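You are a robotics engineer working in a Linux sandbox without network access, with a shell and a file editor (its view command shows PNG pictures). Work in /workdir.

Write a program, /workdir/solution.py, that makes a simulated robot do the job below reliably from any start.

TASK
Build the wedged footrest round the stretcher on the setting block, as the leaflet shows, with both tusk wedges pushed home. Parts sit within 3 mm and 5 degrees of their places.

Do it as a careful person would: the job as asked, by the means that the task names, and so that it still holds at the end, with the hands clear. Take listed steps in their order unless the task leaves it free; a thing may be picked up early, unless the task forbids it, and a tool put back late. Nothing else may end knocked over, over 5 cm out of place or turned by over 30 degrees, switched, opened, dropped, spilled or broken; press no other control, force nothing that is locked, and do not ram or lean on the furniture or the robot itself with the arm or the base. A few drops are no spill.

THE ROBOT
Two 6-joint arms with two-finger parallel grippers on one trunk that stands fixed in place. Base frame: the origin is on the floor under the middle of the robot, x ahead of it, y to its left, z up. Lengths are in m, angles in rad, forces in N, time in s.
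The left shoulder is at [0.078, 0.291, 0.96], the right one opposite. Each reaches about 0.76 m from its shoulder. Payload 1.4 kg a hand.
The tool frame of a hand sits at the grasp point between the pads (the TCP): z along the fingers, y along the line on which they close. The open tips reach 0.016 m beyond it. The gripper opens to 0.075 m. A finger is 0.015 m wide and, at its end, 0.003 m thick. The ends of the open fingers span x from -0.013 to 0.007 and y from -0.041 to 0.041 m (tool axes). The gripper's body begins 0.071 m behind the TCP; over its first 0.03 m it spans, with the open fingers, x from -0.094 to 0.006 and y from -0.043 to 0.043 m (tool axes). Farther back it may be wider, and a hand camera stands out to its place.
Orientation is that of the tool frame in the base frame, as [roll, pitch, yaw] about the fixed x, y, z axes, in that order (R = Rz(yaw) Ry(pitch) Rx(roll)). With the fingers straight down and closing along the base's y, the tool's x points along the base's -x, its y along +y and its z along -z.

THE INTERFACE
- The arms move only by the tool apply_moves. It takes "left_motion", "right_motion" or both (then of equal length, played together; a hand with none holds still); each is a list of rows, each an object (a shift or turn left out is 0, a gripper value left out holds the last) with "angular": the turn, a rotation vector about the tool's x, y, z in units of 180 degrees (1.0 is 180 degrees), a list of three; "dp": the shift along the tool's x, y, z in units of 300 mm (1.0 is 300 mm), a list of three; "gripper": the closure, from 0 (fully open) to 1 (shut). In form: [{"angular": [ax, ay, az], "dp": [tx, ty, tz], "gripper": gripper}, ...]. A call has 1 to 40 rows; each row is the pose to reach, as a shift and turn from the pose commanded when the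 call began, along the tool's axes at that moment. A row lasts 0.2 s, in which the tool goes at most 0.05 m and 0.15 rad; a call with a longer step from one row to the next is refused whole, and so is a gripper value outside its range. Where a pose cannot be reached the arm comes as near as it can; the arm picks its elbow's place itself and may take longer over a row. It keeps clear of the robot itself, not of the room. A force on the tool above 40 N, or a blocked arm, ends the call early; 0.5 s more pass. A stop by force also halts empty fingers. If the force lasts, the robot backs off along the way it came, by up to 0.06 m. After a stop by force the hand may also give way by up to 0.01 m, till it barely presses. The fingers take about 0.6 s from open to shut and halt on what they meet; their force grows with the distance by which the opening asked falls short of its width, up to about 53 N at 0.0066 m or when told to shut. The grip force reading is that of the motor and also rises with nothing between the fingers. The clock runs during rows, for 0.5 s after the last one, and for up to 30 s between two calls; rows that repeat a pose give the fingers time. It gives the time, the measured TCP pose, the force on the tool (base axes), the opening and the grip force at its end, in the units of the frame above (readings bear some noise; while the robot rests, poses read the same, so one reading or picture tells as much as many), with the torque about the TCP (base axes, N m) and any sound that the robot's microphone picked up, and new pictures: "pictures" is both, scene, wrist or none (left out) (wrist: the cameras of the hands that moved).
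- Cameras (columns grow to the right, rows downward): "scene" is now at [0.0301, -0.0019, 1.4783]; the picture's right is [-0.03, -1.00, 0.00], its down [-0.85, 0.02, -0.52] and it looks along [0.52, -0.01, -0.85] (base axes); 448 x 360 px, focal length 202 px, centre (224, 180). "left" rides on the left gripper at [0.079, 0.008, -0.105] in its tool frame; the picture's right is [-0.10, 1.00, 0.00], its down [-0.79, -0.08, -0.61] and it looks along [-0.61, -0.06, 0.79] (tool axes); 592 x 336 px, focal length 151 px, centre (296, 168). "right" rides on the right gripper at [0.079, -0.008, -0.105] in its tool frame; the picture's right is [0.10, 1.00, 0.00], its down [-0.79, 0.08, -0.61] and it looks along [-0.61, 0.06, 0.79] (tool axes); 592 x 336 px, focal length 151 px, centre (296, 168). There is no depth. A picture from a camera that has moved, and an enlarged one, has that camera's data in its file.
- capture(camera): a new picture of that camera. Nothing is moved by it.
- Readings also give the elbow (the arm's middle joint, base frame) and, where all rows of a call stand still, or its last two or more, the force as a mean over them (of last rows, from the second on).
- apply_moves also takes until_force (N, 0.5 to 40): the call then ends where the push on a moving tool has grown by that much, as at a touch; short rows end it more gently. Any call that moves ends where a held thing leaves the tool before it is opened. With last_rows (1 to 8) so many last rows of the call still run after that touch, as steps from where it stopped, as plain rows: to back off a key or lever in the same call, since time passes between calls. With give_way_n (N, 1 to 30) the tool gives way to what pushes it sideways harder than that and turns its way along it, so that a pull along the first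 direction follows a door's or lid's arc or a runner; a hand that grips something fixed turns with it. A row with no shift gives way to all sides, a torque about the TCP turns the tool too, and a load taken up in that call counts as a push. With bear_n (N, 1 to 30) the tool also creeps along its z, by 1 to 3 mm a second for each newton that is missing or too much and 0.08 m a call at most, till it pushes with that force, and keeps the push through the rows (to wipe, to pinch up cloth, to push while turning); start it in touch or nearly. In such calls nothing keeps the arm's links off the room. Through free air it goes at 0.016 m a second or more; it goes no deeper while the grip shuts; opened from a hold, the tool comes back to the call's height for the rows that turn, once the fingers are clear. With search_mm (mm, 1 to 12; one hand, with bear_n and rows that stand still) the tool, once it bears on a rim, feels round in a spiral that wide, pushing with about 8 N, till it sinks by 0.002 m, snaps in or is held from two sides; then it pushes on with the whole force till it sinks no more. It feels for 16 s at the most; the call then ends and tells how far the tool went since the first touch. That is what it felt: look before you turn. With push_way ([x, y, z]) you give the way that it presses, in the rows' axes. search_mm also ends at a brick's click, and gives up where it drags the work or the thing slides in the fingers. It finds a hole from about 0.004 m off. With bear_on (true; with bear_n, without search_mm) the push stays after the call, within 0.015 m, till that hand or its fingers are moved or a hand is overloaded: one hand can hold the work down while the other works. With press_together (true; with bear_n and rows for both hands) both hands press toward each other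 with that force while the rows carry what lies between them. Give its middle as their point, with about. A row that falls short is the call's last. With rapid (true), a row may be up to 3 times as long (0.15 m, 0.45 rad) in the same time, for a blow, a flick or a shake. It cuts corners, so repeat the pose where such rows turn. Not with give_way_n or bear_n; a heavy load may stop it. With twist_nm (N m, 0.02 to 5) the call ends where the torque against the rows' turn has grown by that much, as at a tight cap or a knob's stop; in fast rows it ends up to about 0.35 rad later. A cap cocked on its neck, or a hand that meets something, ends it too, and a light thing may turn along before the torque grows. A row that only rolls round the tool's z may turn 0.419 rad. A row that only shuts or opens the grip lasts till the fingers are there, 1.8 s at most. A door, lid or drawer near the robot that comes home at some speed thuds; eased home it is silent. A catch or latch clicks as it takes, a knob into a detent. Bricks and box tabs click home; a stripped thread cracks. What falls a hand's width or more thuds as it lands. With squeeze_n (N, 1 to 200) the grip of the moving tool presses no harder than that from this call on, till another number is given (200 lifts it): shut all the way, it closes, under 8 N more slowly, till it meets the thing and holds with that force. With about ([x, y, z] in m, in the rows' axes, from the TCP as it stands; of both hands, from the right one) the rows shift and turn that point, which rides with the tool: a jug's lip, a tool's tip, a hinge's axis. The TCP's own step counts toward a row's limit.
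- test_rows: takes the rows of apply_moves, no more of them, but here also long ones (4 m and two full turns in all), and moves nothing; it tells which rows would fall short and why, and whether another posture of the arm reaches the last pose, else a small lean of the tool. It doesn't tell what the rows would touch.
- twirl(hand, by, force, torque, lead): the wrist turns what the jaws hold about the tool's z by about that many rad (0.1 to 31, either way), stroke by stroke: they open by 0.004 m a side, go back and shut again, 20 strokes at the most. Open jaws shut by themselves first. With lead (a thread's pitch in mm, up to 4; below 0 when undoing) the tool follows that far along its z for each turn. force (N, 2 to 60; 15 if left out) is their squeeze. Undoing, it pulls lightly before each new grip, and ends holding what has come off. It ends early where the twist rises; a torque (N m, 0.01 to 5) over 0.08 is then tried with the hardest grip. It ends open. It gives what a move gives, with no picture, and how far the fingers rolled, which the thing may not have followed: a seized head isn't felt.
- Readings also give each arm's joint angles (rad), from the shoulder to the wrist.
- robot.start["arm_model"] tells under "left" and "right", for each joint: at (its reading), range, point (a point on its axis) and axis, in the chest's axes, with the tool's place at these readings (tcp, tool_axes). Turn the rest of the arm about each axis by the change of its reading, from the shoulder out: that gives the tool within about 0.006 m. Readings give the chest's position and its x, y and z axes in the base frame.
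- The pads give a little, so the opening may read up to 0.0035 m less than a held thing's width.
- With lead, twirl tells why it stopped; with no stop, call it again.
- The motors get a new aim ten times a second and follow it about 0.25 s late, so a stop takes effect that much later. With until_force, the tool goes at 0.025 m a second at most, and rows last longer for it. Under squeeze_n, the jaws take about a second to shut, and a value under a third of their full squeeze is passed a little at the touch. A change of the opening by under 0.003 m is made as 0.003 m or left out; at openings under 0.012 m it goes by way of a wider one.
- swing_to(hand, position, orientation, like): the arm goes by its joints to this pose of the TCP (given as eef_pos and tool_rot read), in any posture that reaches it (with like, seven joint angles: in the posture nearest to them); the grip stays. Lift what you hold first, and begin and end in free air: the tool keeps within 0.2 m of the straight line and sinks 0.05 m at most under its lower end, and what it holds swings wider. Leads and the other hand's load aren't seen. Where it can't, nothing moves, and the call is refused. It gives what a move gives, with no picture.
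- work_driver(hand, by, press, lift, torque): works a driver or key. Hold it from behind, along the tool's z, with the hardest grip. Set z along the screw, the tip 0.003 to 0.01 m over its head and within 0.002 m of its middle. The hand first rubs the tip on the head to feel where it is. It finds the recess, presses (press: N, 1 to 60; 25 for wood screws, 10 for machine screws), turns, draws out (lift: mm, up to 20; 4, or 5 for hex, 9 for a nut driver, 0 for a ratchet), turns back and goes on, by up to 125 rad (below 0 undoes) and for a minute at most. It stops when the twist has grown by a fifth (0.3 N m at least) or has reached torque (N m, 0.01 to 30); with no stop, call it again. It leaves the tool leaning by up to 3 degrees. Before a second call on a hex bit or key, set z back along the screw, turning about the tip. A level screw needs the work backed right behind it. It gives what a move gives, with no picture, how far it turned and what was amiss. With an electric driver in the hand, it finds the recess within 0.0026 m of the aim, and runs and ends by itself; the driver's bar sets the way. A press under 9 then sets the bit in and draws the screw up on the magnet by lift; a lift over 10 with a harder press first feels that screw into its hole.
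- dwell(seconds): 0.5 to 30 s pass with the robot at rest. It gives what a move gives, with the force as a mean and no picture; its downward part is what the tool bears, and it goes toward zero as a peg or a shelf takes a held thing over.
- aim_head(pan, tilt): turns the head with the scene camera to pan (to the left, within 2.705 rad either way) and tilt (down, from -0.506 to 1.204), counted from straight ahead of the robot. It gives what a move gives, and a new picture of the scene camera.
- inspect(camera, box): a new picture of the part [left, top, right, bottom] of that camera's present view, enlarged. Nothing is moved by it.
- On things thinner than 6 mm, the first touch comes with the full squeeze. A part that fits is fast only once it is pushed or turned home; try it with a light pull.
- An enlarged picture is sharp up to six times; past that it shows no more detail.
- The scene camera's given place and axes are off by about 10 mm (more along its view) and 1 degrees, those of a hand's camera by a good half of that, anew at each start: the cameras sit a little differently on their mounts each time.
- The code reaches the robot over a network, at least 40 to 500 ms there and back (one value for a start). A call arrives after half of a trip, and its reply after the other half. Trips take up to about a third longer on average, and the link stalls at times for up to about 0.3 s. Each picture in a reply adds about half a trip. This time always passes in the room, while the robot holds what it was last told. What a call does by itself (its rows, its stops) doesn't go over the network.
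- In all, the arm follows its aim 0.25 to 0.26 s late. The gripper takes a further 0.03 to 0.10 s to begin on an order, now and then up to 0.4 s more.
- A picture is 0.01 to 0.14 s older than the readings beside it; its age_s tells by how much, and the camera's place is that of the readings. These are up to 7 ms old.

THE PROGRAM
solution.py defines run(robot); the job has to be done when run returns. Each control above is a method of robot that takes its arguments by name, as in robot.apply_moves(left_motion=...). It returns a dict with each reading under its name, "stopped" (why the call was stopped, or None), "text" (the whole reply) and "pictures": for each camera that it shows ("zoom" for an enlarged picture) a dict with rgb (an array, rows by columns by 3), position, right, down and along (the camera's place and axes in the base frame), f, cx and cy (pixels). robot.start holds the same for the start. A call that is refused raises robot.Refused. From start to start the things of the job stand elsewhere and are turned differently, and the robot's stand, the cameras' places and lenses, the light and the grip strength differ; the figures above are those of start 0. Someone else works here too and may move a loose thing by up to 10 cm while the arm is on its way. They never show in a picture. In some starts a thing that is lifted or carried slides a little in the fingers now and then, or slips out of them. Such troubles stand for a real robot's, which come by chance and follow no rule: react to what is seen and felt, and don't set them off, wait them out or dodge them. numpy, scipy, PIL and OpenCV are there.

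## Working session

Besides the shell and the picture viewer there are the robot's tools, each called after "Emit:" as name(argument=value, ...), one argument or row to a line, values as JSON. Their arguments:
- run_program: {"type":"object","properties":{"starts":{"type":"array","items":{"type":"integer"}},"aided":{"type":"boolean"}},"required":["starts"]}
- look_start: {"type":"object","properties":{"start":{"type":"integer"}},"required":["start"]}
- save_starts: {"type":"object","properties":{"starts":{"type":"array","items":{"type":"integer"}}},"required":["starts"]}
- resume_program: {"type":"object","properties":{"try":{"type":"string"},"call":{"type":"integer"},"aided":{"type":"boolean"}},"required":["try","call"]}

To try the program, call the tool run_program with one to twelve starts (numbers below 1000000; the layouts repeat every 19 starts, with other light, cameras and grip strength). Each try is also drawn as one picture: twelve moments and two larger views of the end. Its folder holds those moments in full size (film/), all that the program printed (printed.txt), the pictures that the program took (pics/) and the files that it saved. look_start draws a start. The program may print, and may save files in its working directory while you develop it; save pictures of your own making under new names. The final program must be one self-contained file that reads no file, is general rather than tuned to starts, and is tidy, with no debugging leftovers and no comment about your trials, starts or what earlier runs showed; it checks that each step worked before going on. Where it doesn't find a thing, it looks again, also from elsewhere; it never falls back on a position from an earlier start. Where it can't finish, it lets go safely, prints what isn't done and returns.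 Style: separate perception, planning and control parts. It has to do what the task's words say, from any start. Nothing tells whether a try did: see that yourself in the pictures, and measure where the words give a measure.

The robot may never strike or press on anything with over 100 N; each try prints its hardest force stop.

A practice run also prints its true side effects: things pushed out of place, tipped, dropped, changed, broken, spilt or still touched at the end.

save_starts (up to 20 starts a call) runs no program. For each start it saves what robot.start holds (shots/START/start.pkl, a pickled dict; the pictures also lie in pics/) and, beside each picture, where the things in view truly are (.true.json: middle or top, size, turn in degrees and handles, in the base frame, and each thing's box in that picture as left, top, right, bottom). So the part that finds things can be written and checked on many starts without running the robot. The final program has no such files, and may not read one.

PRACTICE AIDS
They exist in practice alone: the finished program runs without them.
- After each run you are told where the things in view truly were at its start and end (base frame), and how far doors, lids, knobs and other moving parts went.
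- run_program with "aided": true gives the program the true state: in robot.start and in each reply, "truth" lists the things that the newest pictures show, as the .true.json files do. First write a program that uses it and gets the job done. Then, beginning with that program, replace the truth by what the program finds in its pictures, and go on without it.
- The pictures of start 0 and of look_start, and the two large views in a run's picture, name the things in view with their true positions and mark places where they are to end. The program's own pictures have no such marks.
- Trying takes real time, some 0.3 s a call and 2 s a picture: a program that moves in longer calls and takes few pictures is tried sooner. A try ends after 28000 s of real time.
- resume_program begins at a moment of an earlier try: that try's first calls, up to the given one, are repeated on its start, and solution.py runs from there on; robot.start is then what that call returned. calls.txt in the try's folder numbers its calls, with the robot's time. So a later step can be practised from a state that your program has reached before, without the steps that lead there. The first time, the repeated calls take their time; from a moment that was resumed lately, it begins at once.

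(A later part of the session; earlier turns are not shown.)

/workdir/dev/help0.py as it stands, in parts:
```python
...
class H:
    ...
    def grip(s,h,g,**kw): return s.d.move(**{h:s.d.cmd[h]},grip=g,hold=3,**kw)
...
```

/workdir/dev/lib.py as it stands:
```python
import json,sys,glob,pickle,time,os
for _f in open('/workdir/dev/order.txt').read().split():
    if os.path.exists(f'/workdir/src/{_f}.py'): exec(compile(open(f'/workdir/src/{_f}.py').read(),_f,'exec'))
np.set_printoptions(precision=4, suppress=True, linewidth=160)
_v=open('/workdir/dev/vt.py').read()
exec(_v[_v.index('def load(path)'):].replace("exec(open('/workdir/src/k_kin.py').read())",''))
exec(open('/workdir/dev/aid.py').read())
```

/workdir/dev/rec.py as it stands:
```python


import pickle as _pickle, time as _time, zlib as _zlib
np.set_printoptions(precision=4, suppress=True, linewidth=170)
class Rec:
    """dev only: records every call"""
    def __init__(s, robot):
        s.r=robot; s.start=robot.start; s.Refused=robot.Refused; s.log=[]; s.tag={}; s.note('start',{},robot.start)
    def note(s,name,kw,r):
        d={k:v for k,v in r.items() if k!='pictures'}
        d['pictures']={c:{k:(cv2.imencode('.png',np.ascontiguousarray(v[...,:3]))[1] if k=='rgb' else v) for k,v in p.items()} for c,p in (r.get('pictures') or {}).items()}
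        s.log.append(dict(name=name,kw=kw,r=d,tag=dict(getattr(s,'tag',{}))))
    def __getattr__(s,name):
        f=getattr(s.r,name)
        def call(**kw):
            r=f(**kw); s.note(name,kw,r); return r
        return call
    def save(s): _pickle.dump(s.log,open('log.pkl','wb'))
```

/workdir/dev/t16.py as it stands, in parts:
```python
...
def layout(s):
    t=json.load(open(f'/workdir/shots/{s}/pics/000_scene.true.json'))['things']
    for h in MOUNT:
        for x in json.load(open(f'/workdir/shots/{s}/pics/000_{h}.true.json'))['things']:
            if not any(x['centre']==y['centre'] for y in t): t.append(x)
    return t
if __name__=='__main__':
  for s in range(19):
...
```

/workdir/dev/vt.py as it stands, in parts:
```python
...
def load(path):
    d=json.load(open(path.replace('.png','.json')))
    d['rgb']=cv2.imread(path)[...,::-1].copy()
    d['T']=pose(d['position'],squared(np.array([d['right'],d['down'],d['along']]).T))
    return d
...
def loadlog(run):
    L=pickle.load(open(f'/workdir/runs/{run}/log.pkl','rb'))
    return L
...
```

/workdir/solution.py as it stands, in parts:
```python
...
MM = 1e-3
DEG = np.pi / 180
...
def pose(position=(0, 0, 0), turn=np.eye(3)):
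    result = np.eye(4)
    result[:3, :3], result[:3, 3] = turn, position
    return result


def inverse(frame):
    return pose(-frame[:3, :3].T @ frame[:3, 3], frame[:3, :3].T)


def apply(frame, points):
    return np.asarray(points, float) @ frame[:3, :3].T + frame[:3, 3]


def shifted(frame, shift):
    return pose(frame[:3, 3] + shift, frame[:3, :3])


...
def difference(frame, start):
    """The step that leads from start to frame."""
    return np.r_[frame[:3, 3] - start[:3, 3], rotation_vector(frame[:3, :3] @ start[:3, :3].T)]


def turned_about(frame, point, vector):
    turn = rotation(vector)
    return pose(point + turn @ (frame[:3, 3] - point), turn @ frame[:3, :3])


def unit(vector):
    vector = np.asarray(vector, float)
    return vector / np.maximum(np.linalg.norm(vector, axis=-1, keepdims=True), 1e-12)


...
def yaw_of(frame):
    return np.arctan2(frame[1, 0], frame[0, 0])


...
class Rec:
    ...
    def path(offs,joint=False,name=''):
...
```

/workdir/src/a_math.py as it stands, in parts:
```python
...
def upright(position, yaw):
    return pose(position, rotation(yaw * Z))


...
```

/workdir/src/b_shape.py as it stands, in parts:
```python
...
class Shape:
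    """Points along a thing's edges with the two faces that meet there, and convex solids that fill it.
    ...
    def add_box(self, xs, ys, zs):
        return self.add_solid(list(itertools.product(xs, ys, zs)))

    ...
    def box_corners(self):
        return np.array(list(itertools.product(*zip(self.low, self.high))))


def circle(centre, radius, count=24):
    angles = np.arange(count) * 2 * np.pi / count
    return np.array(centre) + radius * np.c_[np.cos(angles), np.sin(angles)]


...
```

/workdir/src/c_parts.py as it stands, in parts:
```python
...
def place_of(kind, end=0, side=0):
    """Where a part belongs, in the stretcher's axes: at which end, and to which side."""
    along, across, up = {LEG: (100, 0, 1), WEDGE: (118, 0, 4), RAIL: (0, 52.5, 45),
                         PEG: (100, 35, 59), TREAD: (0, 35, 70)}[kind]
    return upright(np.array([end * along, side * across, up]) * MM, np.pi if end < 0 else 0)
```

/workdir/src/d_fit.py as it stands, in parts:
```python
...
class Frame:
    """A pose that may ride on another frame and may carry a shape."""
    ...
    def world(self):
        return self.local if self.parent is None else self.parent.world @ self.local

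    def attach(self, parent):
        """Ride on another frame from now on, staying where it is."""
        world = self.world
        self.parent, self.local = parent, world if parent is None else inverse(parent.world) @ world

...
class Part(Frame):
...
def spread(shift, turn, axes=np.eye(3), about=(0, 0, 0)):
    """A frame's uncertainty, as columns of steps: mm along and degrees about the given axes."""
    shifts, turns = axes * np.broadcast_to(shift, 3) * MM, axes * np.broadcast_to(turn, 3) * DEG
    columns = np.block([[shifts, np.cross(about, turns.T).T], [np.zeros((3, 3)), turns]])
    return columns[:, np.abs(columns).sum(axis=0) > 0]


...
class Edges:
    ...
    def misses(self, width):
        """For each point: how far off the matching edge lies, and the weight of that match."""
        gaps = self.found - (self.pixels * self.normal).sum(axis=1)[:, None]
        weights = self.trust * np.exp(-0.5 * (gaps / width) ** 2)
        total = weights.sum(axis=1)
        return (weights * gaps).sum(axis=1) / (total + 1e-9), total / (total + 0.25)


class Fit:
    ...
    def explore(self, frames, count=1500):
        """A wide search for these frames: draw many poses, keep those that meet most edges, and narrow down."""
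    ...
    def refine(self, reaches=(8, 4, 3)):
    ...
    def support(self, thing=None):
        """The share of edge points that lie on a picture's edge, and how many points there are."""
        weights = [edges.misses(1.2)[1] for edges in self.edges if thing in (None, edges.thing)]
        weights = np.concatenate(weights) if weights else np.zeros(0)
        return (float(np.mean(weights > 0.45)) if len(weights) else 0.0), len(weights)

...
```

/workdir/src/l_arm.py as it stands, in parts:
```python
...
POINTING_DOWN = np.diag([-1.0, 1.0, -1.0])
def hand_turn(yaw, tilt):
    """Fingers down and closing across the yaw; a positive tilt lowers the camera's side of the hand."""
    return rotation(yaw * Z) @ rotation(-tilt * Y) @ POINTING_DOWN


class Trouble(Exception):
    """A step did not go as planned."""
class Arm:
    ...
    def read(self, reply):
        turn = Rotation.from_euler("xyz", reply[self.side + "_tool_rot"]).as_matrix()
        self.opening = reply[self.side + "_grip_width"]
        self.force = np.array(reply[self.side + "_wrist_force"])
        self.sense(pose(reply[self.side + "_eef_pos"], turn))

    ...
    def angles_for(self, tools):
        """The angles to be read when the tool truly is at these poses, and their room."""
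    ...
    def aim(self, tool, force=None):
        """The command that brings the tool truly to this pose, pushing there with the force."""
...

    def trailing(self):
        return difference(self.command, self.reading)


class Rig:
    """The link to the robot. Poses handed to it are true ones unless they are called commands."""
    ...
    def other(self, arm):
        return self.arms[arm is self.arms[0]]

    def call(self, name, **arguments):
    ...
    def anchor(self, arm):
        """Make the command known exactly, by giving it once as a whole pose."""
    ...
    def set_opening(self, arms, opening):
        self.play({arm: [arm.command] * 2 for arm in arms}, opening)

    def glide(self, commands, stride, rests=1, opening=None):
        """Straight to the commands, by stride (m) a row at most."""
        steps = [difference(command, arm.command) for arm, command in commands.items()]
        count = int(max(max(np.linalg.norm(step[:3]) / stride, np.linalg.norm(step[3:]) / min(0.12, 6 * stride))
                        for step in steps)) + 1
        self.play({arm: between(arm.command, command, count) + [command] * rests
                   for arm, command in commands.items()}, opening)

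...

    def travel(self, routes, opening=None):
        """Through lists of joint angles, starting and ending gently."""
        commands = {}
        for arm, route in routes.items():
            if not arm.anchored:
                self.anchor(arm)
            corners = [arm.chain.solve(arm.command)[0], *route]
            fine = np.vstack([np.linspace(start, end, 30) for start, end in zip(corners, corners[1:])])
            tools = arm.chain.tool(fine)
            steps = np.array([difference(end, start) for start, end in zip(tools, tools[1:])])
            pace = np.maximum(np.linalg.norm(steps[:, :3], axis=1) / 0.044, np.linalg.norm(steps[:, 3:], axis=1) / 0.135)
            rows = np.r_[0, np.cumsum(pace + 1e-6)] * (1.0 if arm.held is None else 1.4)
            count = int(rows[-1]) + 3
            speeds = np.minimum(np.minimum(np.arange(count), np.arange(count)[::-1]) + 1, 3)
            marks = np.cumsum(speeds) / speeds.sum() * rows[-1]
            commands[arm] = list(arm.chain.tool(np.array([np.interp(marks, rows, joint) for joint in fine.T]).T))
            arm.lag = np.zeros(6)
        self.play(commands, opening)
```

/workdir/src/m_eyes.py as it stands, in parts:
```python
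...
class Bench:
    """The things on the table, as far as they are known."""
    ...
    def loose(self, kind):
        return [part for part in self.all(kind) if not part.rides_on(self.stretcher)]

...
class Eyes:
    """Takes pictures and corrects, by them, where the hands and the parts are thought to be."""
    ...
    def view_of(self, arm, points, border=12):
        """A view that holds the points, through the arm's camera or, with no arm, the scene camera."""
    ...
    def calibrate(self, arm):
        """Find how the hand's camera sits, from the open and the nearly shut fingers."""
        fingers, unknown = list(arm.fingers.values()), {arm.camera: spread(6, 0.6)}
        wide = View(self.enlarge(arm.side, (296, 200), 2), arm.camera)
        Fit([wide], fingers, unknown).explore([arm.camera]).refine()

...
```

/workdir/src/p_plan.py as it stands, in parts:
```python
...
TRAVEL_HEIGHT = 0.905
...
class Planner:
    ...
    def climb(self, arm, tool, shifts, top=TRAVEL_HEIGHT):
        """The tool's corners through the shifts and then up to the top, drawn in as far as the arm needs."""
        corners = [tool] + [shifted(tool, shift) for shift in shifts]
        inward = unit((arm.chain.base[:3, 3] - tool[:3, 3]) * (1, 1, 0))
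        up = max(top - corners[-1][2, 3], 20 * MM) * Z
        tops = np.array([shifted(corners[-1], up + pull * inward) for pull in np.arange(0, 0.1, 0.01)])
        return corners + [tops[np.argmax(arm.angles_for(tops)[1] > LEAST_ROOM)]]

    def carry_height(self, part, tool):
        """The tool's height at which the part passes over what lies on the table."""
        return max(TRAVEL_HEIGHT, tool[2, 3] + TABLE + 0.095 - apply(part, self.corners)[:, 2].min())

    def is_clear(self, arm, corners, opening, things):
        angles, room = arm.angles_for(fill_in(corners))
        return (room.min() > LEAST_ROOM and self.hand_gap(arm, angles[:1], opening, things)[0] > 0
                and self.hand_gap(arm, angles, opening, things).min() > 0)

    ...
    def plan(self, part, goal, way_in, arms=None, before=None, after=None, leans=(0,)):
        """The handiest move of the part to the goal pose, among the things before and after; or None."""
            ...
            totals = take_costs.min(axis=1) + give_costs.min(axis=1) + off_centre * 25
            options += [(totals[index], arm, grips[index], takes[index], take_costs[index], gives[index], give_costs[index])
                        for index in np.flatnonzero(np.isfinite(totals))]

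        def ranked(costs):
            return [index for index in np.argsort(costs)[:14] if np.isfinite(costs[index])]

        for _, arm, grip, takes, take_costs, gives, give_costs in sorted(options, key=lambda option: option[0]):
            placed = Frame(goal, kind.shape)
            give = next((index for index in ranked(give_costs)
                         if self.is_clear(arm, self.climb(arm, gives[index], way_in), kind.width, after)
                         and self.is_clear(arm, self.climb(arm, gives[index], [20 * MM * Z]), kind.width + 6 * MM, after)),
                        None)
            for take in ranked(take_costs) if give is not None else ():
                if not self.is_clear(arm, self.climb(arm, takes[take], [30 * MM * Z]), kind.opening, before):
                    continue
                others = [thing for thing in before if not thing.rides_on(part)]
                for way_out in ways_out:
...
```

```bash
cd /workdir; python3 - <<'E'
s=open('src/p_plan.py').read()
a=s.index('    def carry_height'); b=s.index('    def is_clear')
s=s[:a]+s[b:]
s=s.replace("            placed = Frame(goal, kind.shape)\n","")
open('src/p_plan.py','w').write(s)
s=open('src/l_arm.py').read()
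s=s.replace('''    def travel(self, routes''','''    def settle(self, tools, tolerance=0.6 * MM, tries=5):
        """Come to rest at the tool poses, closely."""
        for _ in range(tries):
            if all(arm.miss(tool) < tolerance for arm, tool in tools.items()):
                return
            self.move(tools, 4 * MM)

    def travel(self, routes''')
s=s.replace('''    def trailing(self):''','''    def miss(self, tool):
        """How far the fingertips, or the lower corners of what they hold, are from their places with the tool there."""
        points = apply(self.held.local, self.held.shape.box_corners()[::2]) if self.held else np.array([16 * MM * Z])
        return np.linalg.norm((apply(tool, points) - apply(self.hand.world, points)) * (1, 1, 0.35), axis=1).max()

    def trailing(self):''')
open('src/l_arm.py','w').write(s)
E
cat > src/r_skill.py <<'E'


# ======================================================================================
# Control: taking, carrying and seating parts
# ======================================================================================

class Skills:
    def __init__(self, rig, bench, eyes, planner):
        self.rig, self.bench, self.eyes, self.planner = rig, bench, eyes, planner

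    def go(self, arm, tool, opening=None):
        route = self.planner.route(arm, tool, max(arm.opening, opening or 0))
        self.rig.travel({arm: route}, opening)

    @staticmethod
    def resting_pose(arm):
        return pose((0.15, arm.sign * 0.55, 1.0), hand_turn(arm.sign * 60 * DEG, 0))

    def park(self, arm):
        if np.linalg.norm(difference(self.resting_pose(arm), arm.hand.world)[:3]) > 0.05:
            self.go(arm, self.resting_pose(arm))

    @staticmethod
    def corners(*things):
        return np.vstack([apply(thing.world, thing.shape.box_corners()) for thing in things])

    def follow(self, arm, corners):
        """Along the corners: slowly while near things, faster on the last stretch."""
        for corner in corners[:-1]:
            self.rig.move({arm: corner}, 8 * MM, free=False)
        self.rig.move({arm: corners[-1]}, 20 * MM)

    def pick(self, move):
        arm, part, kind = move.arm, move.part, move.part.kind
        base = part.parent or part
        self.go(arm, self.planner.climb(arm, part.world @ move.grip, [30 * MM * Z])[-1], kind.opening)
        self.eyes.look(arm, self.corners(base, part), doubts={base: 3})
        tips = apply(part.world @ move.grip, 16 * MM * Z)
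        above = (self.corners(part)[:, 2].max() - tips[2] + 9 * MM) * Z
        self.rig.move({arm: shifted(part.world @ move.grip, above)}, 15 * MM)
        self.eyes.look(arm, self.corners(base, part), [self.corners(part)] if base is not part else [])
        self.rig.settle({arm: shifted(part.world @ move.grip, above)}, 1.2 * MM)
        self.rig.move({arm: part.world @ move.grip}, 4 * MM)
        self.rig.settle({arm: part.world @ move.grip}, 1.0 * MM, 3)
        self.rig.set_opening([arm], 0)
        if not -4.5 * MM < arm.opening - kind.width < 2 * MM:
            raise Trouble(f"the fingers missed the {kind.name}")
        self.take_over(arm, part)
        self.follow(arm, self.planner.climb(arm, arm.hand.world, move.way_out, self.carry_height(arm))[1:])
        self.eyes.look(arm, self.corners(part), doubts={part: 3})

    def take_over(self, arm, part):
        """The part rides in the hand from now on, flat between the pads."""
        part.attach(arm.hand)
        across = part.local[:3, :3] @ part.kind.across
        if part.kind is PEG:
            across = unit(Y - part.local[:3, 2] * part.local[1, 2])
        local = turned_about(part.local, np.zeros(3), np.cross(across, Y) * np.sign(across[1]))
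        part.local, arm.held = shifted(local, -local[1, 3] * Y), part

    def carry_height(self, arm):
        hanging = arm.hand.world[2, 3] - self.corners(arm.held)[:, 2].min()
        return max(TRAVEL_HEIGHT, TABLE + 0.095 + hanging)

    def release(self, arm, parent=None):
        part, arm.held = arm.held, None
        part.attach(parent)
        self.rig.set_opening([arm], part.kind.width + 7 * MM)

    def withdraw(self, arm):
        self.follow(arm, self.planner.climb(arm, arm.hand.world, [30 * MM * Z])[1:])

    def stand(self, arm, place, anchor=None):
        """Bring the held part down on the table at the place, which may be given in an anchor's axes."""
        part = arm.held
        tool = lambda height: shifted((anchor.world @ place if anchor else place) @ inverse(part.local), height * Z)
        near = [part, anchor] if anchor else [part]
        self.go(arm, self.planner.climb(arm, tool(0), [30 * MM * Z], tool(0.09)[2, 3])[-1])
        self.eyes.look(arm, self.corners(*near), doubts={part: 2})
        self.rig.move({arm: tool(8 * MM)}, 10 * MM)
        self.eyes.look(arm, self.corners(*near), scene=bool(anchor))
        self.rig.settle({arm: tool(6 * MM)})
        self.rig.move({arm: tool(-2 * MM)}, 2 * MM, free=False)

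    def slide_legs(self, seats):
        """Both hands slide their legs, standing on the table, over the tenons and up to the shoulders."""
        stretcher = self.bench.stretcher
        home = stretcher.world

        def errors(arm):
            return difference(inverse(stretcher.world) @ arm.held.world, seats[arm])

        def tool(arm, out):
            seat = shifted(seats[arm], np.sign(seats[arm][0, 3]) * out * X)
            centred = shifted(stretcher.world, home[:3, 0] * (home[:3, 0] @ (home[:3, 3] - stretcher.world[:3, 3])))
            return shifted(centred @ seat @ inverse(arm.held.local), -2 * MM * Z)

        for out in np.array([55, 48, 40, 25, 10, 0, -8]) * MM:
            self.rig.move({arm: tool(arm, out) for arm in seats}, 3 * MM, free=False)
            for arm in seats:
                self.eyes.look(arm, self.corners(arm.held, stretcher), slack=2, scene=True)
                print('LEG', out, arm.side, errors(arm) * [1e3, 1e3, 1e3, 57.3, 57.3, 57.3], difference(stretcher.world, home)[:3] * 1e3)
        self.rig.move({arm: tool(arm, 0) for arm in seats}, 3 * MM, free=False)
        for arm in seats:
            self.release(arm, stretcher)
        for arm in seats:
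            self.withdraw(arm)

    def insert(self, move, seat):
        """Lower the held part into its seat, which is given in the stretcher's axes."""
        arm, part, kind, stretcher = move.arm, move.part, move.part.kind, self.bench.stretcher
        seat = seat @ inverse(stretcher.world @ seat) @ move.goal

        def tool(height):
            place = stretcher.world @ seat
            place = turned_about(place, place[:3, 3] + (kind.rise + kind.shape.low[2]) * Z, move.lean)
            return shifted(place @ inverse(part.local), height * Z)

        def errors():
            return difference(inverse(stretcher.world) @ part.world, seat)

        def look(**options):
            site = apply(stretcher.world @ seat, kind.shape.box_corners())
            close = [np.vstack([site, self.corners(part)])] if kind in (WEDGE, PEG) else []
            self.eyes.look(arm, self.corners(part, stretcher, *self.bench.all(LEG)), close, **options)
            print('INS', kind.name, errors() * [1e3, 1e3, 1e3, 57.3, 57.3, 57.3])

        self.go(arm, self.planner.climb(arm, tool(0), [(kind.rise + 12 * MM) * Z])[-1])
        look(doubts={part: 2})
        self.rig.move({arm: tool(kind.rise + 7 * MM)}, 6 * MM)
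        look(scene=True)
        self.rig.settle({arm: tool(kind.rise + 5 * MM)})
        look(scene=True)
        for height in np.arange(kind.rise, -8 * MM, -6 * MM):
            self.rig.move({arm: tool(height)}, 2 * MM, free=False)
            print('   down', round(height * 1e3), errors() * [1e3, 1e3, 1e3, 57.3, 57.3, 57.3], arm.force)
        look(slack=2, scene=True)
        if kind is WEDGE:
            for force in (8, 16, 24):
                self.rig.glide({arm: arm.aim(tool(0), -force * Z)}, 4 * MM)
                print('   push', force, errors() * [1e3, 1e3, 1e3, 57.3, 57.3, 57.3], arm.force)
                look(slack=4, scene=True)
            self.rig.move({arm: arm.hand.world}, 4 * MM, free=False)
        self.release(arm, stretcher)
        self.withdraw(arm)
        look(doubts={part: 4}, scene=True)
E
cat > src/s_job.py <<'E'


# ======================================================================================
# Planning: the steps of the leaflet
# ======================================================================================

class Job:
    def __init__(self, robot):
        self.rig, self.bench = Rig(robot), Bench()
        self.eyes, self.planner = Eyes(self.rig, self.bench), Planner(self.rig, self.bench)
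        self.skills = Skills(self.rig, self.bench, self.eyes, self.planner)

    def prepare(self):
        for arm in self.rig.arms:
            self.eyes.calibrate(arm)
        self.rig.travel({arm: [arm.angles_for(self.skills.resting_pose(arm))[0]] for arm in self.rig.arms})
        self.survey()

    def fit_legs(self):
        stretcher, seats = self.bench.stretcher, {}
        for arm in self.rig.arms:
            end = -arm.sign
            leg = max(self.bench.loose(LEG), key=lambda part: arm.sign * part.world[1, 3])
            outward = end * 56 * MM * stretcher.world[:3, 0]
            move = self.planner.plan(leg, stretcher.world @ place_of(LEG, end), [outward, outward + 30 * MM * Z], [arm])
            self.skills.pick(move)
            seats[arm] = inverse(stretcher.world) @ move.goal
            self.skills.stand(arm, shifted(seats[arm], end * 58 * MM * X), stretcher)
        self.skills.slide_legs(seats)

    def fit(self, kind, end=0, side=0):
        seat = place_of(kind, end, side)
        goal = self.bench.stretcher.world @ seat
        leans = np.array([0, -3, -6, -9]) * DEG if kind in (RAIL, TREAD) else (0,)
        for part in sorted(self.bench.loose(kind), key=lambda part: np.linalg.norm(part.world[:3, 3] - goal[:3, 3])):
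            move = self.planner.plan(part, goal, [(kind.rise + 12 * MM) * Z], leans=leans)
            if move:
                break
        else:
            raise Trouble(f"no way to bring a {kind.name} to its place")
        self.skills.park(self.rig.other(move.arm))
        self.skills.pick(move)
        self.skills.insert(move, seat)

    def build(self):
        self.prepare()
        self.fit_legs()
        for end in (1, -1):
            self.fit(WEDGE, end)
        for side in (1, -1):
            self.fit(RAIL, side=side)
        for end, side in itertools.product((1, -1), (1, -1)):
            self.fit(PEG, end, side)
        for side in (1, -1):
            self.fit(TREAD, side=side)
        for arm in self.rig.arms:
            self.skills.park(arm)


def run(robot):
    try:
        Job(robot).build()
    except Trouble as trouble:
        print("Not done:", trouble)
E
echo "a_math b_shape c_parts c_hand d_fit e_survey k_kin l_arm m_eyes p_plan r_skill s_job" > dev/order.txt
cat > dev/dbg.py <<'E'


import sys as _sys, traceback as _tb
_G={}
def _overlay(fit,view):
    im=view.rgb[...,::-1].copy()
    for e in fit.edges:
        if e.view is view and hasattr(e,'found'):
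            for p,ww in zip(e.pixels,e.misses(1.2)[1]):
                cv2.circle(im,(int(p[0]*16),int(p[1]*16)),14,(0,200,0) if ww>0.45 else (255,0,255),-1,cv2.LINE_AA,4)
    return im
def _six(d): return np.round(np.r_[d[:3]*1e3,d[3:]/DEG],1)
def _wrap(cls,name,before=None,after=None):
    f=getattr(cls,name)
    def g(self,*a,**k):
        c=before(self,*a,**k) if before else None
        r=f(self,*a,**k)
        if after: after(self,r,c,*a,**k)
        return r
    setattr(cls,name,g)
def _n(): return len(_G['rec'].log)-1
def _save(fit,tag=''):
    ims=[_overlay(fit,v) for v in fit.views]; h=max(i.shape[0] for i in ims)
    cv2.imwrite(f'ov_{_n():04d}{tag}.jpg',np.hstack([np.pad(i,((0,h-i.shape[0]),(0,0),(0,0))) for i in ims]),[cv2.IMWRITE_JPEG_QUALITY,85])
def _after_look(self,fit,t0,arm,*a,**k):
    _save(fit)
    sup=' '.join(f'{p.name[:3]}:{fit.support(p)[0]:.2f}/{fit.support(p)[1]}' for p in fit.things if fit.support(p)[1])
    mv=' '.join(f'{f.name[:3]}{_six(difference(f.local,fit.starts[f]))}' for f in fit.unknowns if f.name and np.abs(_six(difference(f.local,fit.starts[f]))).max()>1.2)
    print(f'[{_n()}] look {arm.side[0]} hand{_six(difference(arm.hand.local,fit.starts[arm.hand]))} {sup} | {mv} ({_time.time()-t0:.1f}s)')
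_wrap(Eyes,'look',lambda *a,**k:_time.time(),_after_look)
def _after_move(self,r,c,tools,*a,**k):
    if _G.get('moves'): print(f'[{_n()}]   move',*[f'{arm.side[0]} err{_six(difference(arm.hand.world,t))} lag{_six(arm.lag)}' for arm,t in tools.items()])
_wrap(Rig,'move',None,_after_move)
_wrap(Rig,'set_opening',None,lambda s,r,c,arms,o:print(f'[{_n()}] opening',o,[a.opening for a in arms]))
_wrap(Eyes,'calibrate',None,lambda s,r,c,arm:print('mount',arm.side,_six(difference(arm.camera.local,arm.given_mount))))
def _after_plan(self,m,t0,part,*a,**k):
    t=m and m.part.world@m.grip; g=m and m.goal@m.grip
    print(f'[{_n()}] plan',part.name,np.round(part.world[:3,3]*1e3),m and (m.arm.side,np.round(m.grip[:3,3]*1e3),'tilt',round(np.arctan2(-t[2,0],-t[2,2])/DEG),'yaw',round(yaw_of(t@pose(turn=POINTING_DOWN))/DEG),round(yaw_of(g@pose(turn=POINTING_DOWN))/DEG),'lean',round(np.linalg.norm(m.lean)/DEG),len(m.way_out)),f'({_time.time()-t0:.1f}s)')
_wrap(Planner,'plan',lambda *a,**k:_time.time(),_after_plan)
KINDS={'leg board':LEG,'tenoned stretcher':STRETCHER,'notched rail':RAIL,'tread board':TREAD,'peg holder':HOLDER,'tusk wedge':WEDGE,'walnut peg':PEG}
def truth_bench(bench,truth):
    bench.parts=[Part(KINDS[t['name']],upright(t['centre'],t['yaw']*DEG)) for t in truth if t['name'] in KINDS]
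    if not bench.all(HOLDER):
        a,b=[w.world for w in bench.all(WEDGE)]; bench.parts.append(Part(HOLDER,upright(np.r_[(a[:2,3]+b[:2,3])/2-0.0028*a[:2,0],0.749],yaw_of(a))))
    for p in bench.all(PEG)+bench.all(WEDGE): p.attach(bench.all(HOLDER)[0])
    s=bench.stretcher.world
    bench.fixtures+=[Frame(s,BLOCK),Frame(pose(s[:3,3]*(1,1,0)),Shape().add_box((150,360),(-300,300),(740,790)).add_box((210,360),(-300,300),(740,1010)))]
def _aided_survey(self):
    r=self.rig.call('capture',camera='scene'); truth_bench(self.bench,r['truth'])
    views=[self.eyes.view_of(None,Skills.corners(*g)) for g in ([p for p in self.bench.parts if p.world[1,3]>-0.05],[p for p in self.bench.parts if p.world[1,3]<0.05])]
    fit=Fit(views,self.bench.parts,{self.eyes.head:spread(10,1.2)}).explore([self.eyes.head]).refine(); _save(fit)
    print('scene',fit.support(),_six(difference(self.eyes.head.local,fit.starts[self.eyes.head])))
if not hasattr(Job,'survey') or AIDED_SURVEY: Job.survey=_aided_survey
_run=run
def run(robot):
    _sys.stdout=open('dbg.txt','w',buffering=1); _G['rec']=R=Rec(robot); _G['moves']=SHOW_MOVES; t=_time.time()
    try: _run(R)
    except Exception: print(_tb.format_exc())
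    finally:
        R.save(); print('END',_n(),round(_time.time()-t))
E
cat > dev/build.py <<'E'
import sys,os
src=''.join(open(f'/workdir/src/{f}.py').read() for f in open('/workdir/dev/order.txt').read().split() if os.path.exists(f'/workdir/src/{f}.py'))
if 'final' not in sys.argv:
    src+=open('/workdir/dev/rec.py').read()+f"\nAIDED_SURVEY={'aided' in sys.argv}; SHOW_MOVES={'moves' in sys.argv}\n"+open('/workdir/dev/dbg.py').read()
    for a in sys.argv[1:]:
        if a.endswith('.py'): src+=open(a).read()
open('/workdir/solution.py','w').write(src); compile(src,'s','exec'); print(len(src.splitlines()),'lines')
E
python3 dev/build.py aided moves
cat > dev/t17.py <<'E'
import json,pickle,time
exec(open('/workdir/solution.py').read())
def layout(s):
    t=json.load(open(f'/workdir/shots/{s}/pics/000_scene.true.json'))['things']
    for h in ('left','right'):
        for x in json.load(open(f'/workdir/shots/{s}/pics/000_{h}.true.json'))['things']:
            if not any(x['centre']==y['centre'] for y in t): t.append(x)
    return t
class Fake:
    def __init__(s,st): s.start=st; s.log=[0]
def make(s):
    _G['rec']=F=Fake(pickle.load(open(f'/workdir/shots/{s}/start.pkl','rb'))); J=Job(F); truth_bench(J.bench,layout(s)); return J
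if __name__=='__main__':
  import sys
  for s in map(int,sys.argv[1:]):
    J=make(s); b=J.bench; st=b.stretcher; print('layout',s)
    def put(m): m.part.parent=None; m.part.local=m.goal; m.part.attach(st)
    for arm in J.rig.arms:
        end=-arm.sign; leg=max(b.loose(LEG), key=lambda part: arm.sign * part.world[1, 3]); o=end*56*MM*st.world[:3,0]
        m=J.planner.plan(leg,st.world@place_of(LEG,end),[o,o+30*MM*Z],[arm]); 
        leg.local=st.world@place_of(LEG,end); leg.attach(st)
    for kind,end,side in [(WEDGE,1,0),(WEDGE,-1,0),(RAIL,0,1),(RAIL,0,-1)]+[(PEG,e,s) for e in(1,-1) for s in(1,-1)]+[(TREAD,0,1),(TREAD,0,-1)]:
        goal=st.world@place_of(kind,end,side); leans = np.array([0, -3, -6, -9]) * DEG if kind in (RAIL, TREAD) else (0,)
        for part in sorted(b.loose(kind), key=lambda part: np.linalg.norm(part.world[:3, 3] - goal[:3, 3])):
            m=J.planner.plan(part, goal, [(kind.rise + 12 * MM) * Z], leans=leans)
            if m: break
        part.parent=None; part.local=goal; part.attach(st)
E
python3 dev/t17.py 0 1
```

```text
1479 lines
layout 0
[0] plan leg [512. 180. 800.] ('left', array([-0., -3., 46.]), 'tilt', 20, 'yaw', 4, 0, 'lean', 0, 1) (0.0s)
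[0] plan leg [ 600. -232.  800.] ('right', array([-0., -4., 45.]), 'tilt', 30, 'yaw', 16, 0, 'lean', 0, 1) (0.0s)
[0] plan wedge [ 430. -194.  777.] ('right', array([ 5.,  0., 32.]), 'tilt', -20, 'yaw', -81, -90, 'lean', 0, 1) (0.0s)
[0] plan wedge [395.  27. 777.] ('left', array([ 3.,  0., 32.]), 'tilt', -10, 'yaw', -81, 90, 'lean', 0, 1) (0.0s)
[0] plan rail [ 507. -302.  756.] None (0.0s)
[0] plan rail [ 499. -423.  756.] None (0.0s)
[0] plan rail [ 507. -302.  756.] ('right', array([-4.,  0.,  9.]), 'tilt', 30, 'yaw', 4, 90, 'lean', 0, 1) (0.0s)
[0] plan peg [ 423. -145.  766.] ('right', array([-3., -3., 21.]), 'tilt', 30, 'yaw', -36, 15, 'lean', 0, 1) (0.0s)
[0] plan peg [ 416. -102.  766.] ('right', array([ 3.,  1., 22.]), 'tilt', 20, 'yaw', 114, 0, 'lean', 0, 1) (0.0s)
[0] plan peg [401. -15. 766.] ('left', array([-4.,  0., 21.]), 'tilt', 30, 'yaw', -81, -15, 'lean', 0, 1) (0.0s)
[0] plan peg [409. -59. 766.] ('left', array([-3.,  0., 22.]), 'tilt', 20, 'yaw', -81, -45, 'lean', 0, 1) (0.0s)
[0] plan tread [503. 277. 749.] None (0.1s)
[0] plan tread [491. 414. 749.] None (0.1s)
[0] plan tread [503. 277. 749.] ('left', array([-5.,  0.,  9.]), 'tilt', 40, 'yaw', -5, -90, 'lean', 0, 1) (0.0s)
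layout 1
[0] plan leg [429. 239. 800.] ('left', array([-0., -1., 46.]), 'tilt', 10, 'yaw', -16, 0, 'lean', 0, 1) (0.0s)
[0] plan leg [ 473. -190.  800.] ('right', array([-0., -1., 46.]), 'tilt', 10, 'yaw', 21, 0, 'lean', 0, 1) (0.0s)
[0] plan wedge [338.  46. 777.] None (0.1s)
[0] plan wedge [ 320. -177.  777.] ('right', array([10., -0., 29.]), 'tilt', 50, 'yaw', 85, 90, 'lean', 0, 1) (0.1s)
[0] plan wedge [338.  46. 777.] ('left', array([ 4.,  0., 32.]), 'tilt', 0, 'yaw', -95, 90, 'lean', 0, 1) (0.0s)
[0] plan rail [ 344. -264.  756.] ('right', array([-5.,  0.,  8.]), 'tilt', 40, 'yaw', 8, 90, 'lean', 0, 1) (0.0s)
[0] plan rail [ 359. -359.  756.] ('right', array([ 3., -0., 10.]), 'tilt', 20, 'yaw', -18, 90, 'lean', 0, 1) (0.0s)
[0] plan peg [331. -41. 766.] ('right', array([-0., -3., 22.]), 'tilt', 20, 'yaw', -5, 0, 'lean', 0, 1) (0.1s)
[0] plan peg [327. -85. 766.] ('right', array([-1., -1., 22.]), 'tilt', 10, 'yaw', -50, 15, 'lean', 0, 1) (0.0s)
[0] plan peg [335.   3. 766.] ('left', array([-1.,  1., 22.]), 'tilt', 10, 'yaw', -140, -15, 'lean', 0, 1) (0.1s)
[0] plan peg [ 324. -129.  766.] ('left', array([-3.,  0., 22.]), 'tilt', 20, 'yaw', -95, -75, 'lean', 0, 1) (0.0s)
[0] plan tread [410. 337. 749.] ('left', array([-3.,  0., 11.]), 'tilt', 20, 'yaw', -3, -90, 'lean', 0, 1) (0.0s)
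[0] plan tread [375. 437. 749.] ('left', array([-1.,  0., 11.]), 'tilt', 10, 'yaw', 8, -90, 'lean', 0, 1) (0.0s)
```

```bash
cd /workdir; sed -i 's/np.array(\[0, -3, -6, -9\])/np.array([0, 3, 6, 9])/' src/s_job.py dev/t17.py; python3 dev/build.py aided moves; python3 dev/t17.py 0 | grep -E "rail|tread"
```

```text
1479 lines
[0] plan rail [ 507. -302.  756.] ('right', array([-46.,   0.,   7.]), 'tilt', 50, 'yaw', 4, 90, 'lean', 6, 1) (0.1s)
[0] plan rail [ 499. -423.  756.] ('right', array([ 4., -0.,  9.]), 'tilt', 30, 'yaw', -32, 90, 'lean', 0, 1) (0.0s)
[0] plan tread [503. 277. 749.] ('left', array([-46.,   0.,   8.]), 'tilt', 50, 'yaw', -5, -90, 'lean', 3, 1) (0.1s)
[0] plan tread [491. 414. 749.] ('left', array([-5.,  0.,  9.]), 'tilt', 40, 'yaw', -4, -90, 'lean', 0, 1) (0.0s)
```

Emit:
run_program(
  starts=[0],
  aided=true,
)

```text
start 0: the program ran to its end; ended at 7 s after 6 calls; force stops 0; side effects: none; picture: runs/009_start0/film.png
truly, at the start (base frame, m): leg board middle [0.512, 0.18, 0.8], turned -86.0 degrees; tusk wedge middle [0.395, 0.027, 0.777], turned -81.0 degrees; notched rail middle [0.507, -0.302, 0.756], turned 4.0 degrees; tread board middle [0.503, 0.277, 0.749], turned -5.0 degrees; leg board middle [0.6, -0.232, 0.8], turned -74.0 degrees; tusk wedge middle [0.43, -0.194, 0.777], turned -81.0 degrees; notched rail middle [0.499, -0.423, 0.756], turned 148.0 degrees; tread board middle [0.491, 0.414, 0.749], turned -4.0 degrees; walnut peg middle [0.401, -0.015, 0.766], turned -81.0 degrees; walnut peg middle [0.409, -0.059, 0.766], turned -81.0 degrees; walnut peg middle [0.416, -0.102, 0.766], turned -81.0 degrees; walnut peg middle [0.423, -0.145, 0.766], turned -81.0 degrees; star knob middle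 [0.446, -0.56, 0.752], turned 90.0 degrees; tenoned stretcher middle [0.551, 0.0, 0.799], turned -90.0 degrees; peg holder middle [0.412, -0.08, 0.749], turned -81.0 degrees; star knob middle [0.526, -0.56, 0.752], turned 90.0 degrees
truly, at the end (base frame, m): leg board middle [0.512, 0.18, 0.8], turned -86.0 degrees; tusk wedge middle [0.395, 0.027, 0.777], turned -81.0 degrees; notched rail middle [0.507, -0.302, 0.756], turned 4.0 degrees; tread board middle [0.503, 0.277, 0.749], turned -5.0 degrees; leg board middle [0.6, -0.232, 0.8], turned -74.0 degrees; tusk wedge middle [0.43, -0.194, 0.777], turned -81.0 degrees; notched rail middle [0.499, -0.423, 0.756], turned 148.0 degrees; tread board middle [0.491, 0.414, 0.749], turned -4.0 degrees; walnut peg middle [0.401, -0.015, 0.766], turned -81.0 degrees; walnut peg middle [0.409, -0.059, 0.766], turned -81.0 degrees; walnut peg middle [0.416, -0.102, 0.766], turned -81.0 degrees; walnut peg middle [0.423, -0.145, 0.766], turned -81.0 degrees; star knob middle [0.446, -0.56, 0.752], turned 90.0 degrees; seat slat middle [0.499, -0.633, 0.75], turned 1.0 degrees
```

```bash
cd /workdir; cat runs/009_start0/dbg.txt; ls runs/009_start0
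```

```text
mount left [-8.6  5.3  4.8 -0.8 -0.4 -0.1]
mount right [-0.5 -5.3 -3.8  0.1 -0.4  0.3]
Traceback (most recent call last):
  File "solution.py", line 1476, in run
    try: _run(R)
         ~~~~^^^
  File "solution.py", line 1397, in run
    Job(robot).build()
    ~~~~~~~~~~~~~~~~^^
  File "solution.py", line 1381, in build
    self.prepare()
    ~~~~~~~~~~~~^^
  File "solution.py", line 1352, in prepare
    self.survey()
    ~~~~~~~~~~~^^
  File "solution.py", line 1468, in _aided_survey
    r=self.rig.call('capture',camera='scene'); truth_bench(self.bench,r['truth'])
                                               ~~~~~~~~~~~^^^^^^^^^^^^^^^^^^^^^^^
  File "solution.py", line 1465, in truth_bench
    s=bench.stretcher.world
      ^^^^^^^^^^^^^^^
  File "solution.py", line 924, in stretcher
    return self.all(STRETCHER)[0]
           ~~~~~~~~~~~~~~~~~~~^^^
IndexError: list index out of range

END 6 5
calls.txt
dbg.txt
film
film.png
log.pkl
pics
printed.txt
solution.py
```

```bash
cd /workdir; cat > dev/t18.py <<'E'
exec(open('/workdir/dev/lib.py').read())
L=loadlog('009_start0')
for l in L: print(l['name'],[t['name'] for t in l['r'].get('truth',[])])
E
python3 dev/t18.py; ls runs/009_start0/pics
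```

```text
start ['leg board', 'tusk wedge', 'notched rail', 'tread board', 'leg board', 'tusk wedge', 'notched rail', 'tread board', 'walnut peg', 'walnut peg', 'walnut peg', 'walnut peg', 'star knob', 'tenoned stretcher', 'peg holder', 'star knob']
inspect ['leg board', 'tusk wedge', 'notched rail', 'tread board', 'leg board', 'tusk wedge', 'notched rail', 'tread board', 'walnut peg', 'walnut peg', 'walnut peg', 'walnut peg', 'star knob', 'tenoned stretcher', 'peg holder', 'star knob']
inspect ['leg board', 'tusk wedge', 'notched rail', 'tread board', 'leg board', 'tusk wedge', 'notched rail', 'tread board', 'walnut peg', 'walnut peg', 'walnut peg', 'walnut peg', 'star knob', 'tenoned stretcher', 'peg holder', 'star knob']
swing_to ['leg board', 'tusk wedge', 'notched rail', 'tread board', 'leg board', 'tusk wedge', 'notched rail', 'tread board', 'walnut peg', 'walnut peg', 'walnut peg', 'walnut peg', 'star knob', 'tenoned stretcher', 'peg holder', 'star knob']
swing_to ['leg board', 'tusk wedge', 'notched rail', 'tread board', 'leg board', 'tusk wedge', 'notched rail', 'tread board', 'walnut peg', 'walnut peg', 'walnut peg', 'walnut peg', 'star knob', 'tenoned stretcher', 'peg holder', 'star knob']
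apply_moves ['leg board', 'tusk wedge', 'notched rail', 'tread board', 'leg board', 'tusk wedge', 'notched rail', 'tread board', 'walnut peg', 'walnut peg', 'walnut peg', 'walnut peg', 'star knob', 'seat slat']
capture ['leg board', 'tusk wedge', 'notched rail', 'tread board', 'leg board', 'tusk wedge', 'notched rail', 'tread board', 'walnut peg', 'walnut peg', 'walnut peg', 'walnut peg', 'star knob', 'seat slat']
000_left.json
000_left.png
000_right.json
000_right.png
000_scene.json
000_scene.png
001_zoom.json
001_zoom.png
002_zoom.json
002_zoom.png
007_scene.json
007_scene.png
```

View /workdir/runs/009_start0/pics/007_scene.png

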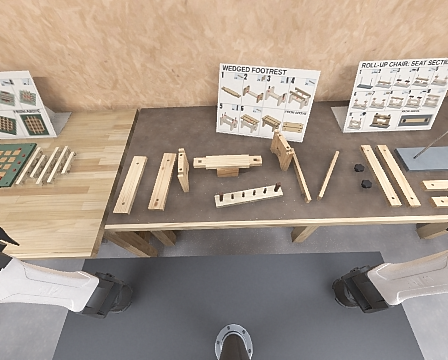

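```bash
cd /workdir; python3 - <<'E'
s=open('dev/dbg.py').read()
s=s.replace("r=self.rig.call('capture',camera='scene'); truth_bench(self.bench,r['truth'])","truth_bench(self.bench,list({tuple(t['centre']):t for l in _G['rec'].log for t in l['r'].get('truth',[])}.values()))")
open('dev/dbg.py','w').write(s)
E
python3 dev/build.py aided moves
```

```text
1479 lines
```

Emit:
run_program(
  starts=[0],
  aided=true,
)

```text
start 0: the program ran to its end; ended at 105 s after 94 calls; force stops 0; side effects: none; picture: runs/010_start0/film.png
truly, at the start (base frame, m): leg board middle [0.512, 0.18, 0.8], turned -86.0 degrees; tusk wedge middle [0.395, 0.027, 0.777], turned -81.0 degrees; notched rail middle [0.507, -0.302, 0.756], turned 4.0 degrees; tread board middle [0.503, 0.277, 0.749], turned -5.0 degrees; leg board middle [0.6, -0.232, 0.8], turned -74.0 degrees; tusk wedge middle [0.43, -0.194, 0.777], turned -81.0 degrees; notched rail middle [0.499, -0.423, 0.756], turned 148.0 degrees; tread board middle [0.491, 0.414, 0.749], turned -4.0 degrees; walnut peg middle [0.401, -0.015, 0.766], turned -81.0 degrees; walnut peg middle [0.409, -0.059, 0.766], turned -81.0 degrees; walnut peg middle [0.416, -0.102, 0.766], turned -81.0 degrees; walnut peg middle [0.423, -0.145, 0.766], turned -81.0 degrees; star knob middle [0.446, -0.56, 0.752], turned 90.0 degrees; tenoned stretcher middle [0.551, 0.0, 0.799], turned -90.0 degrees; peg holder middle [0.412, -0.08, 0.749], turned -81.0 degrees; star knob middle [0.526, -0.56, 0.752], turned 90.0 degrees
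truly, at the end (base frame, m): leg board middle [0.552, 0.129, 0.8], turned -91.0 degrees; tusk wedge middle [0.395, 0.027, 0.777], turned -81.0 degrees; notched rail middle [0.507, -0.302, 0.756], turned 4.0 degrees; tread board middle [0.503, 0.277, 0.749], turned -5.0 degrees; leg board middle [0.557, -0.119, 0.801], turned -80.0 degrees; tusk wedge middle [0.43, -0.194, 0.777], turned -81.0 degrees; notched rail middle [0.499, -0.423, 0.756], turned 148.0 degrees; tread board middle [0.491, 0.414, 0.749], turned -4.0 degrees; walnut peg middle [0.401, -0.015, 0.766], turned -81.0 degrees; walnut peg middle [0.409, -0.059, 0.766], turned -81.0 degrees; walnut peg middle [0.416, -0.102, 0.766], turned -81.0 degrees; walnut peg middle [0.423, -0.145, 0.766], turned -81.0 degrees; tenoned stretcher middle [0.551, 0.029, 0.799], turned -91.0 degrees; peg holder middle [0.412, -0.08, 0.749], turned -81.0 degrees; leaflet middle [0.834, -0.174, 0.873], turned -102.0 degrees
```

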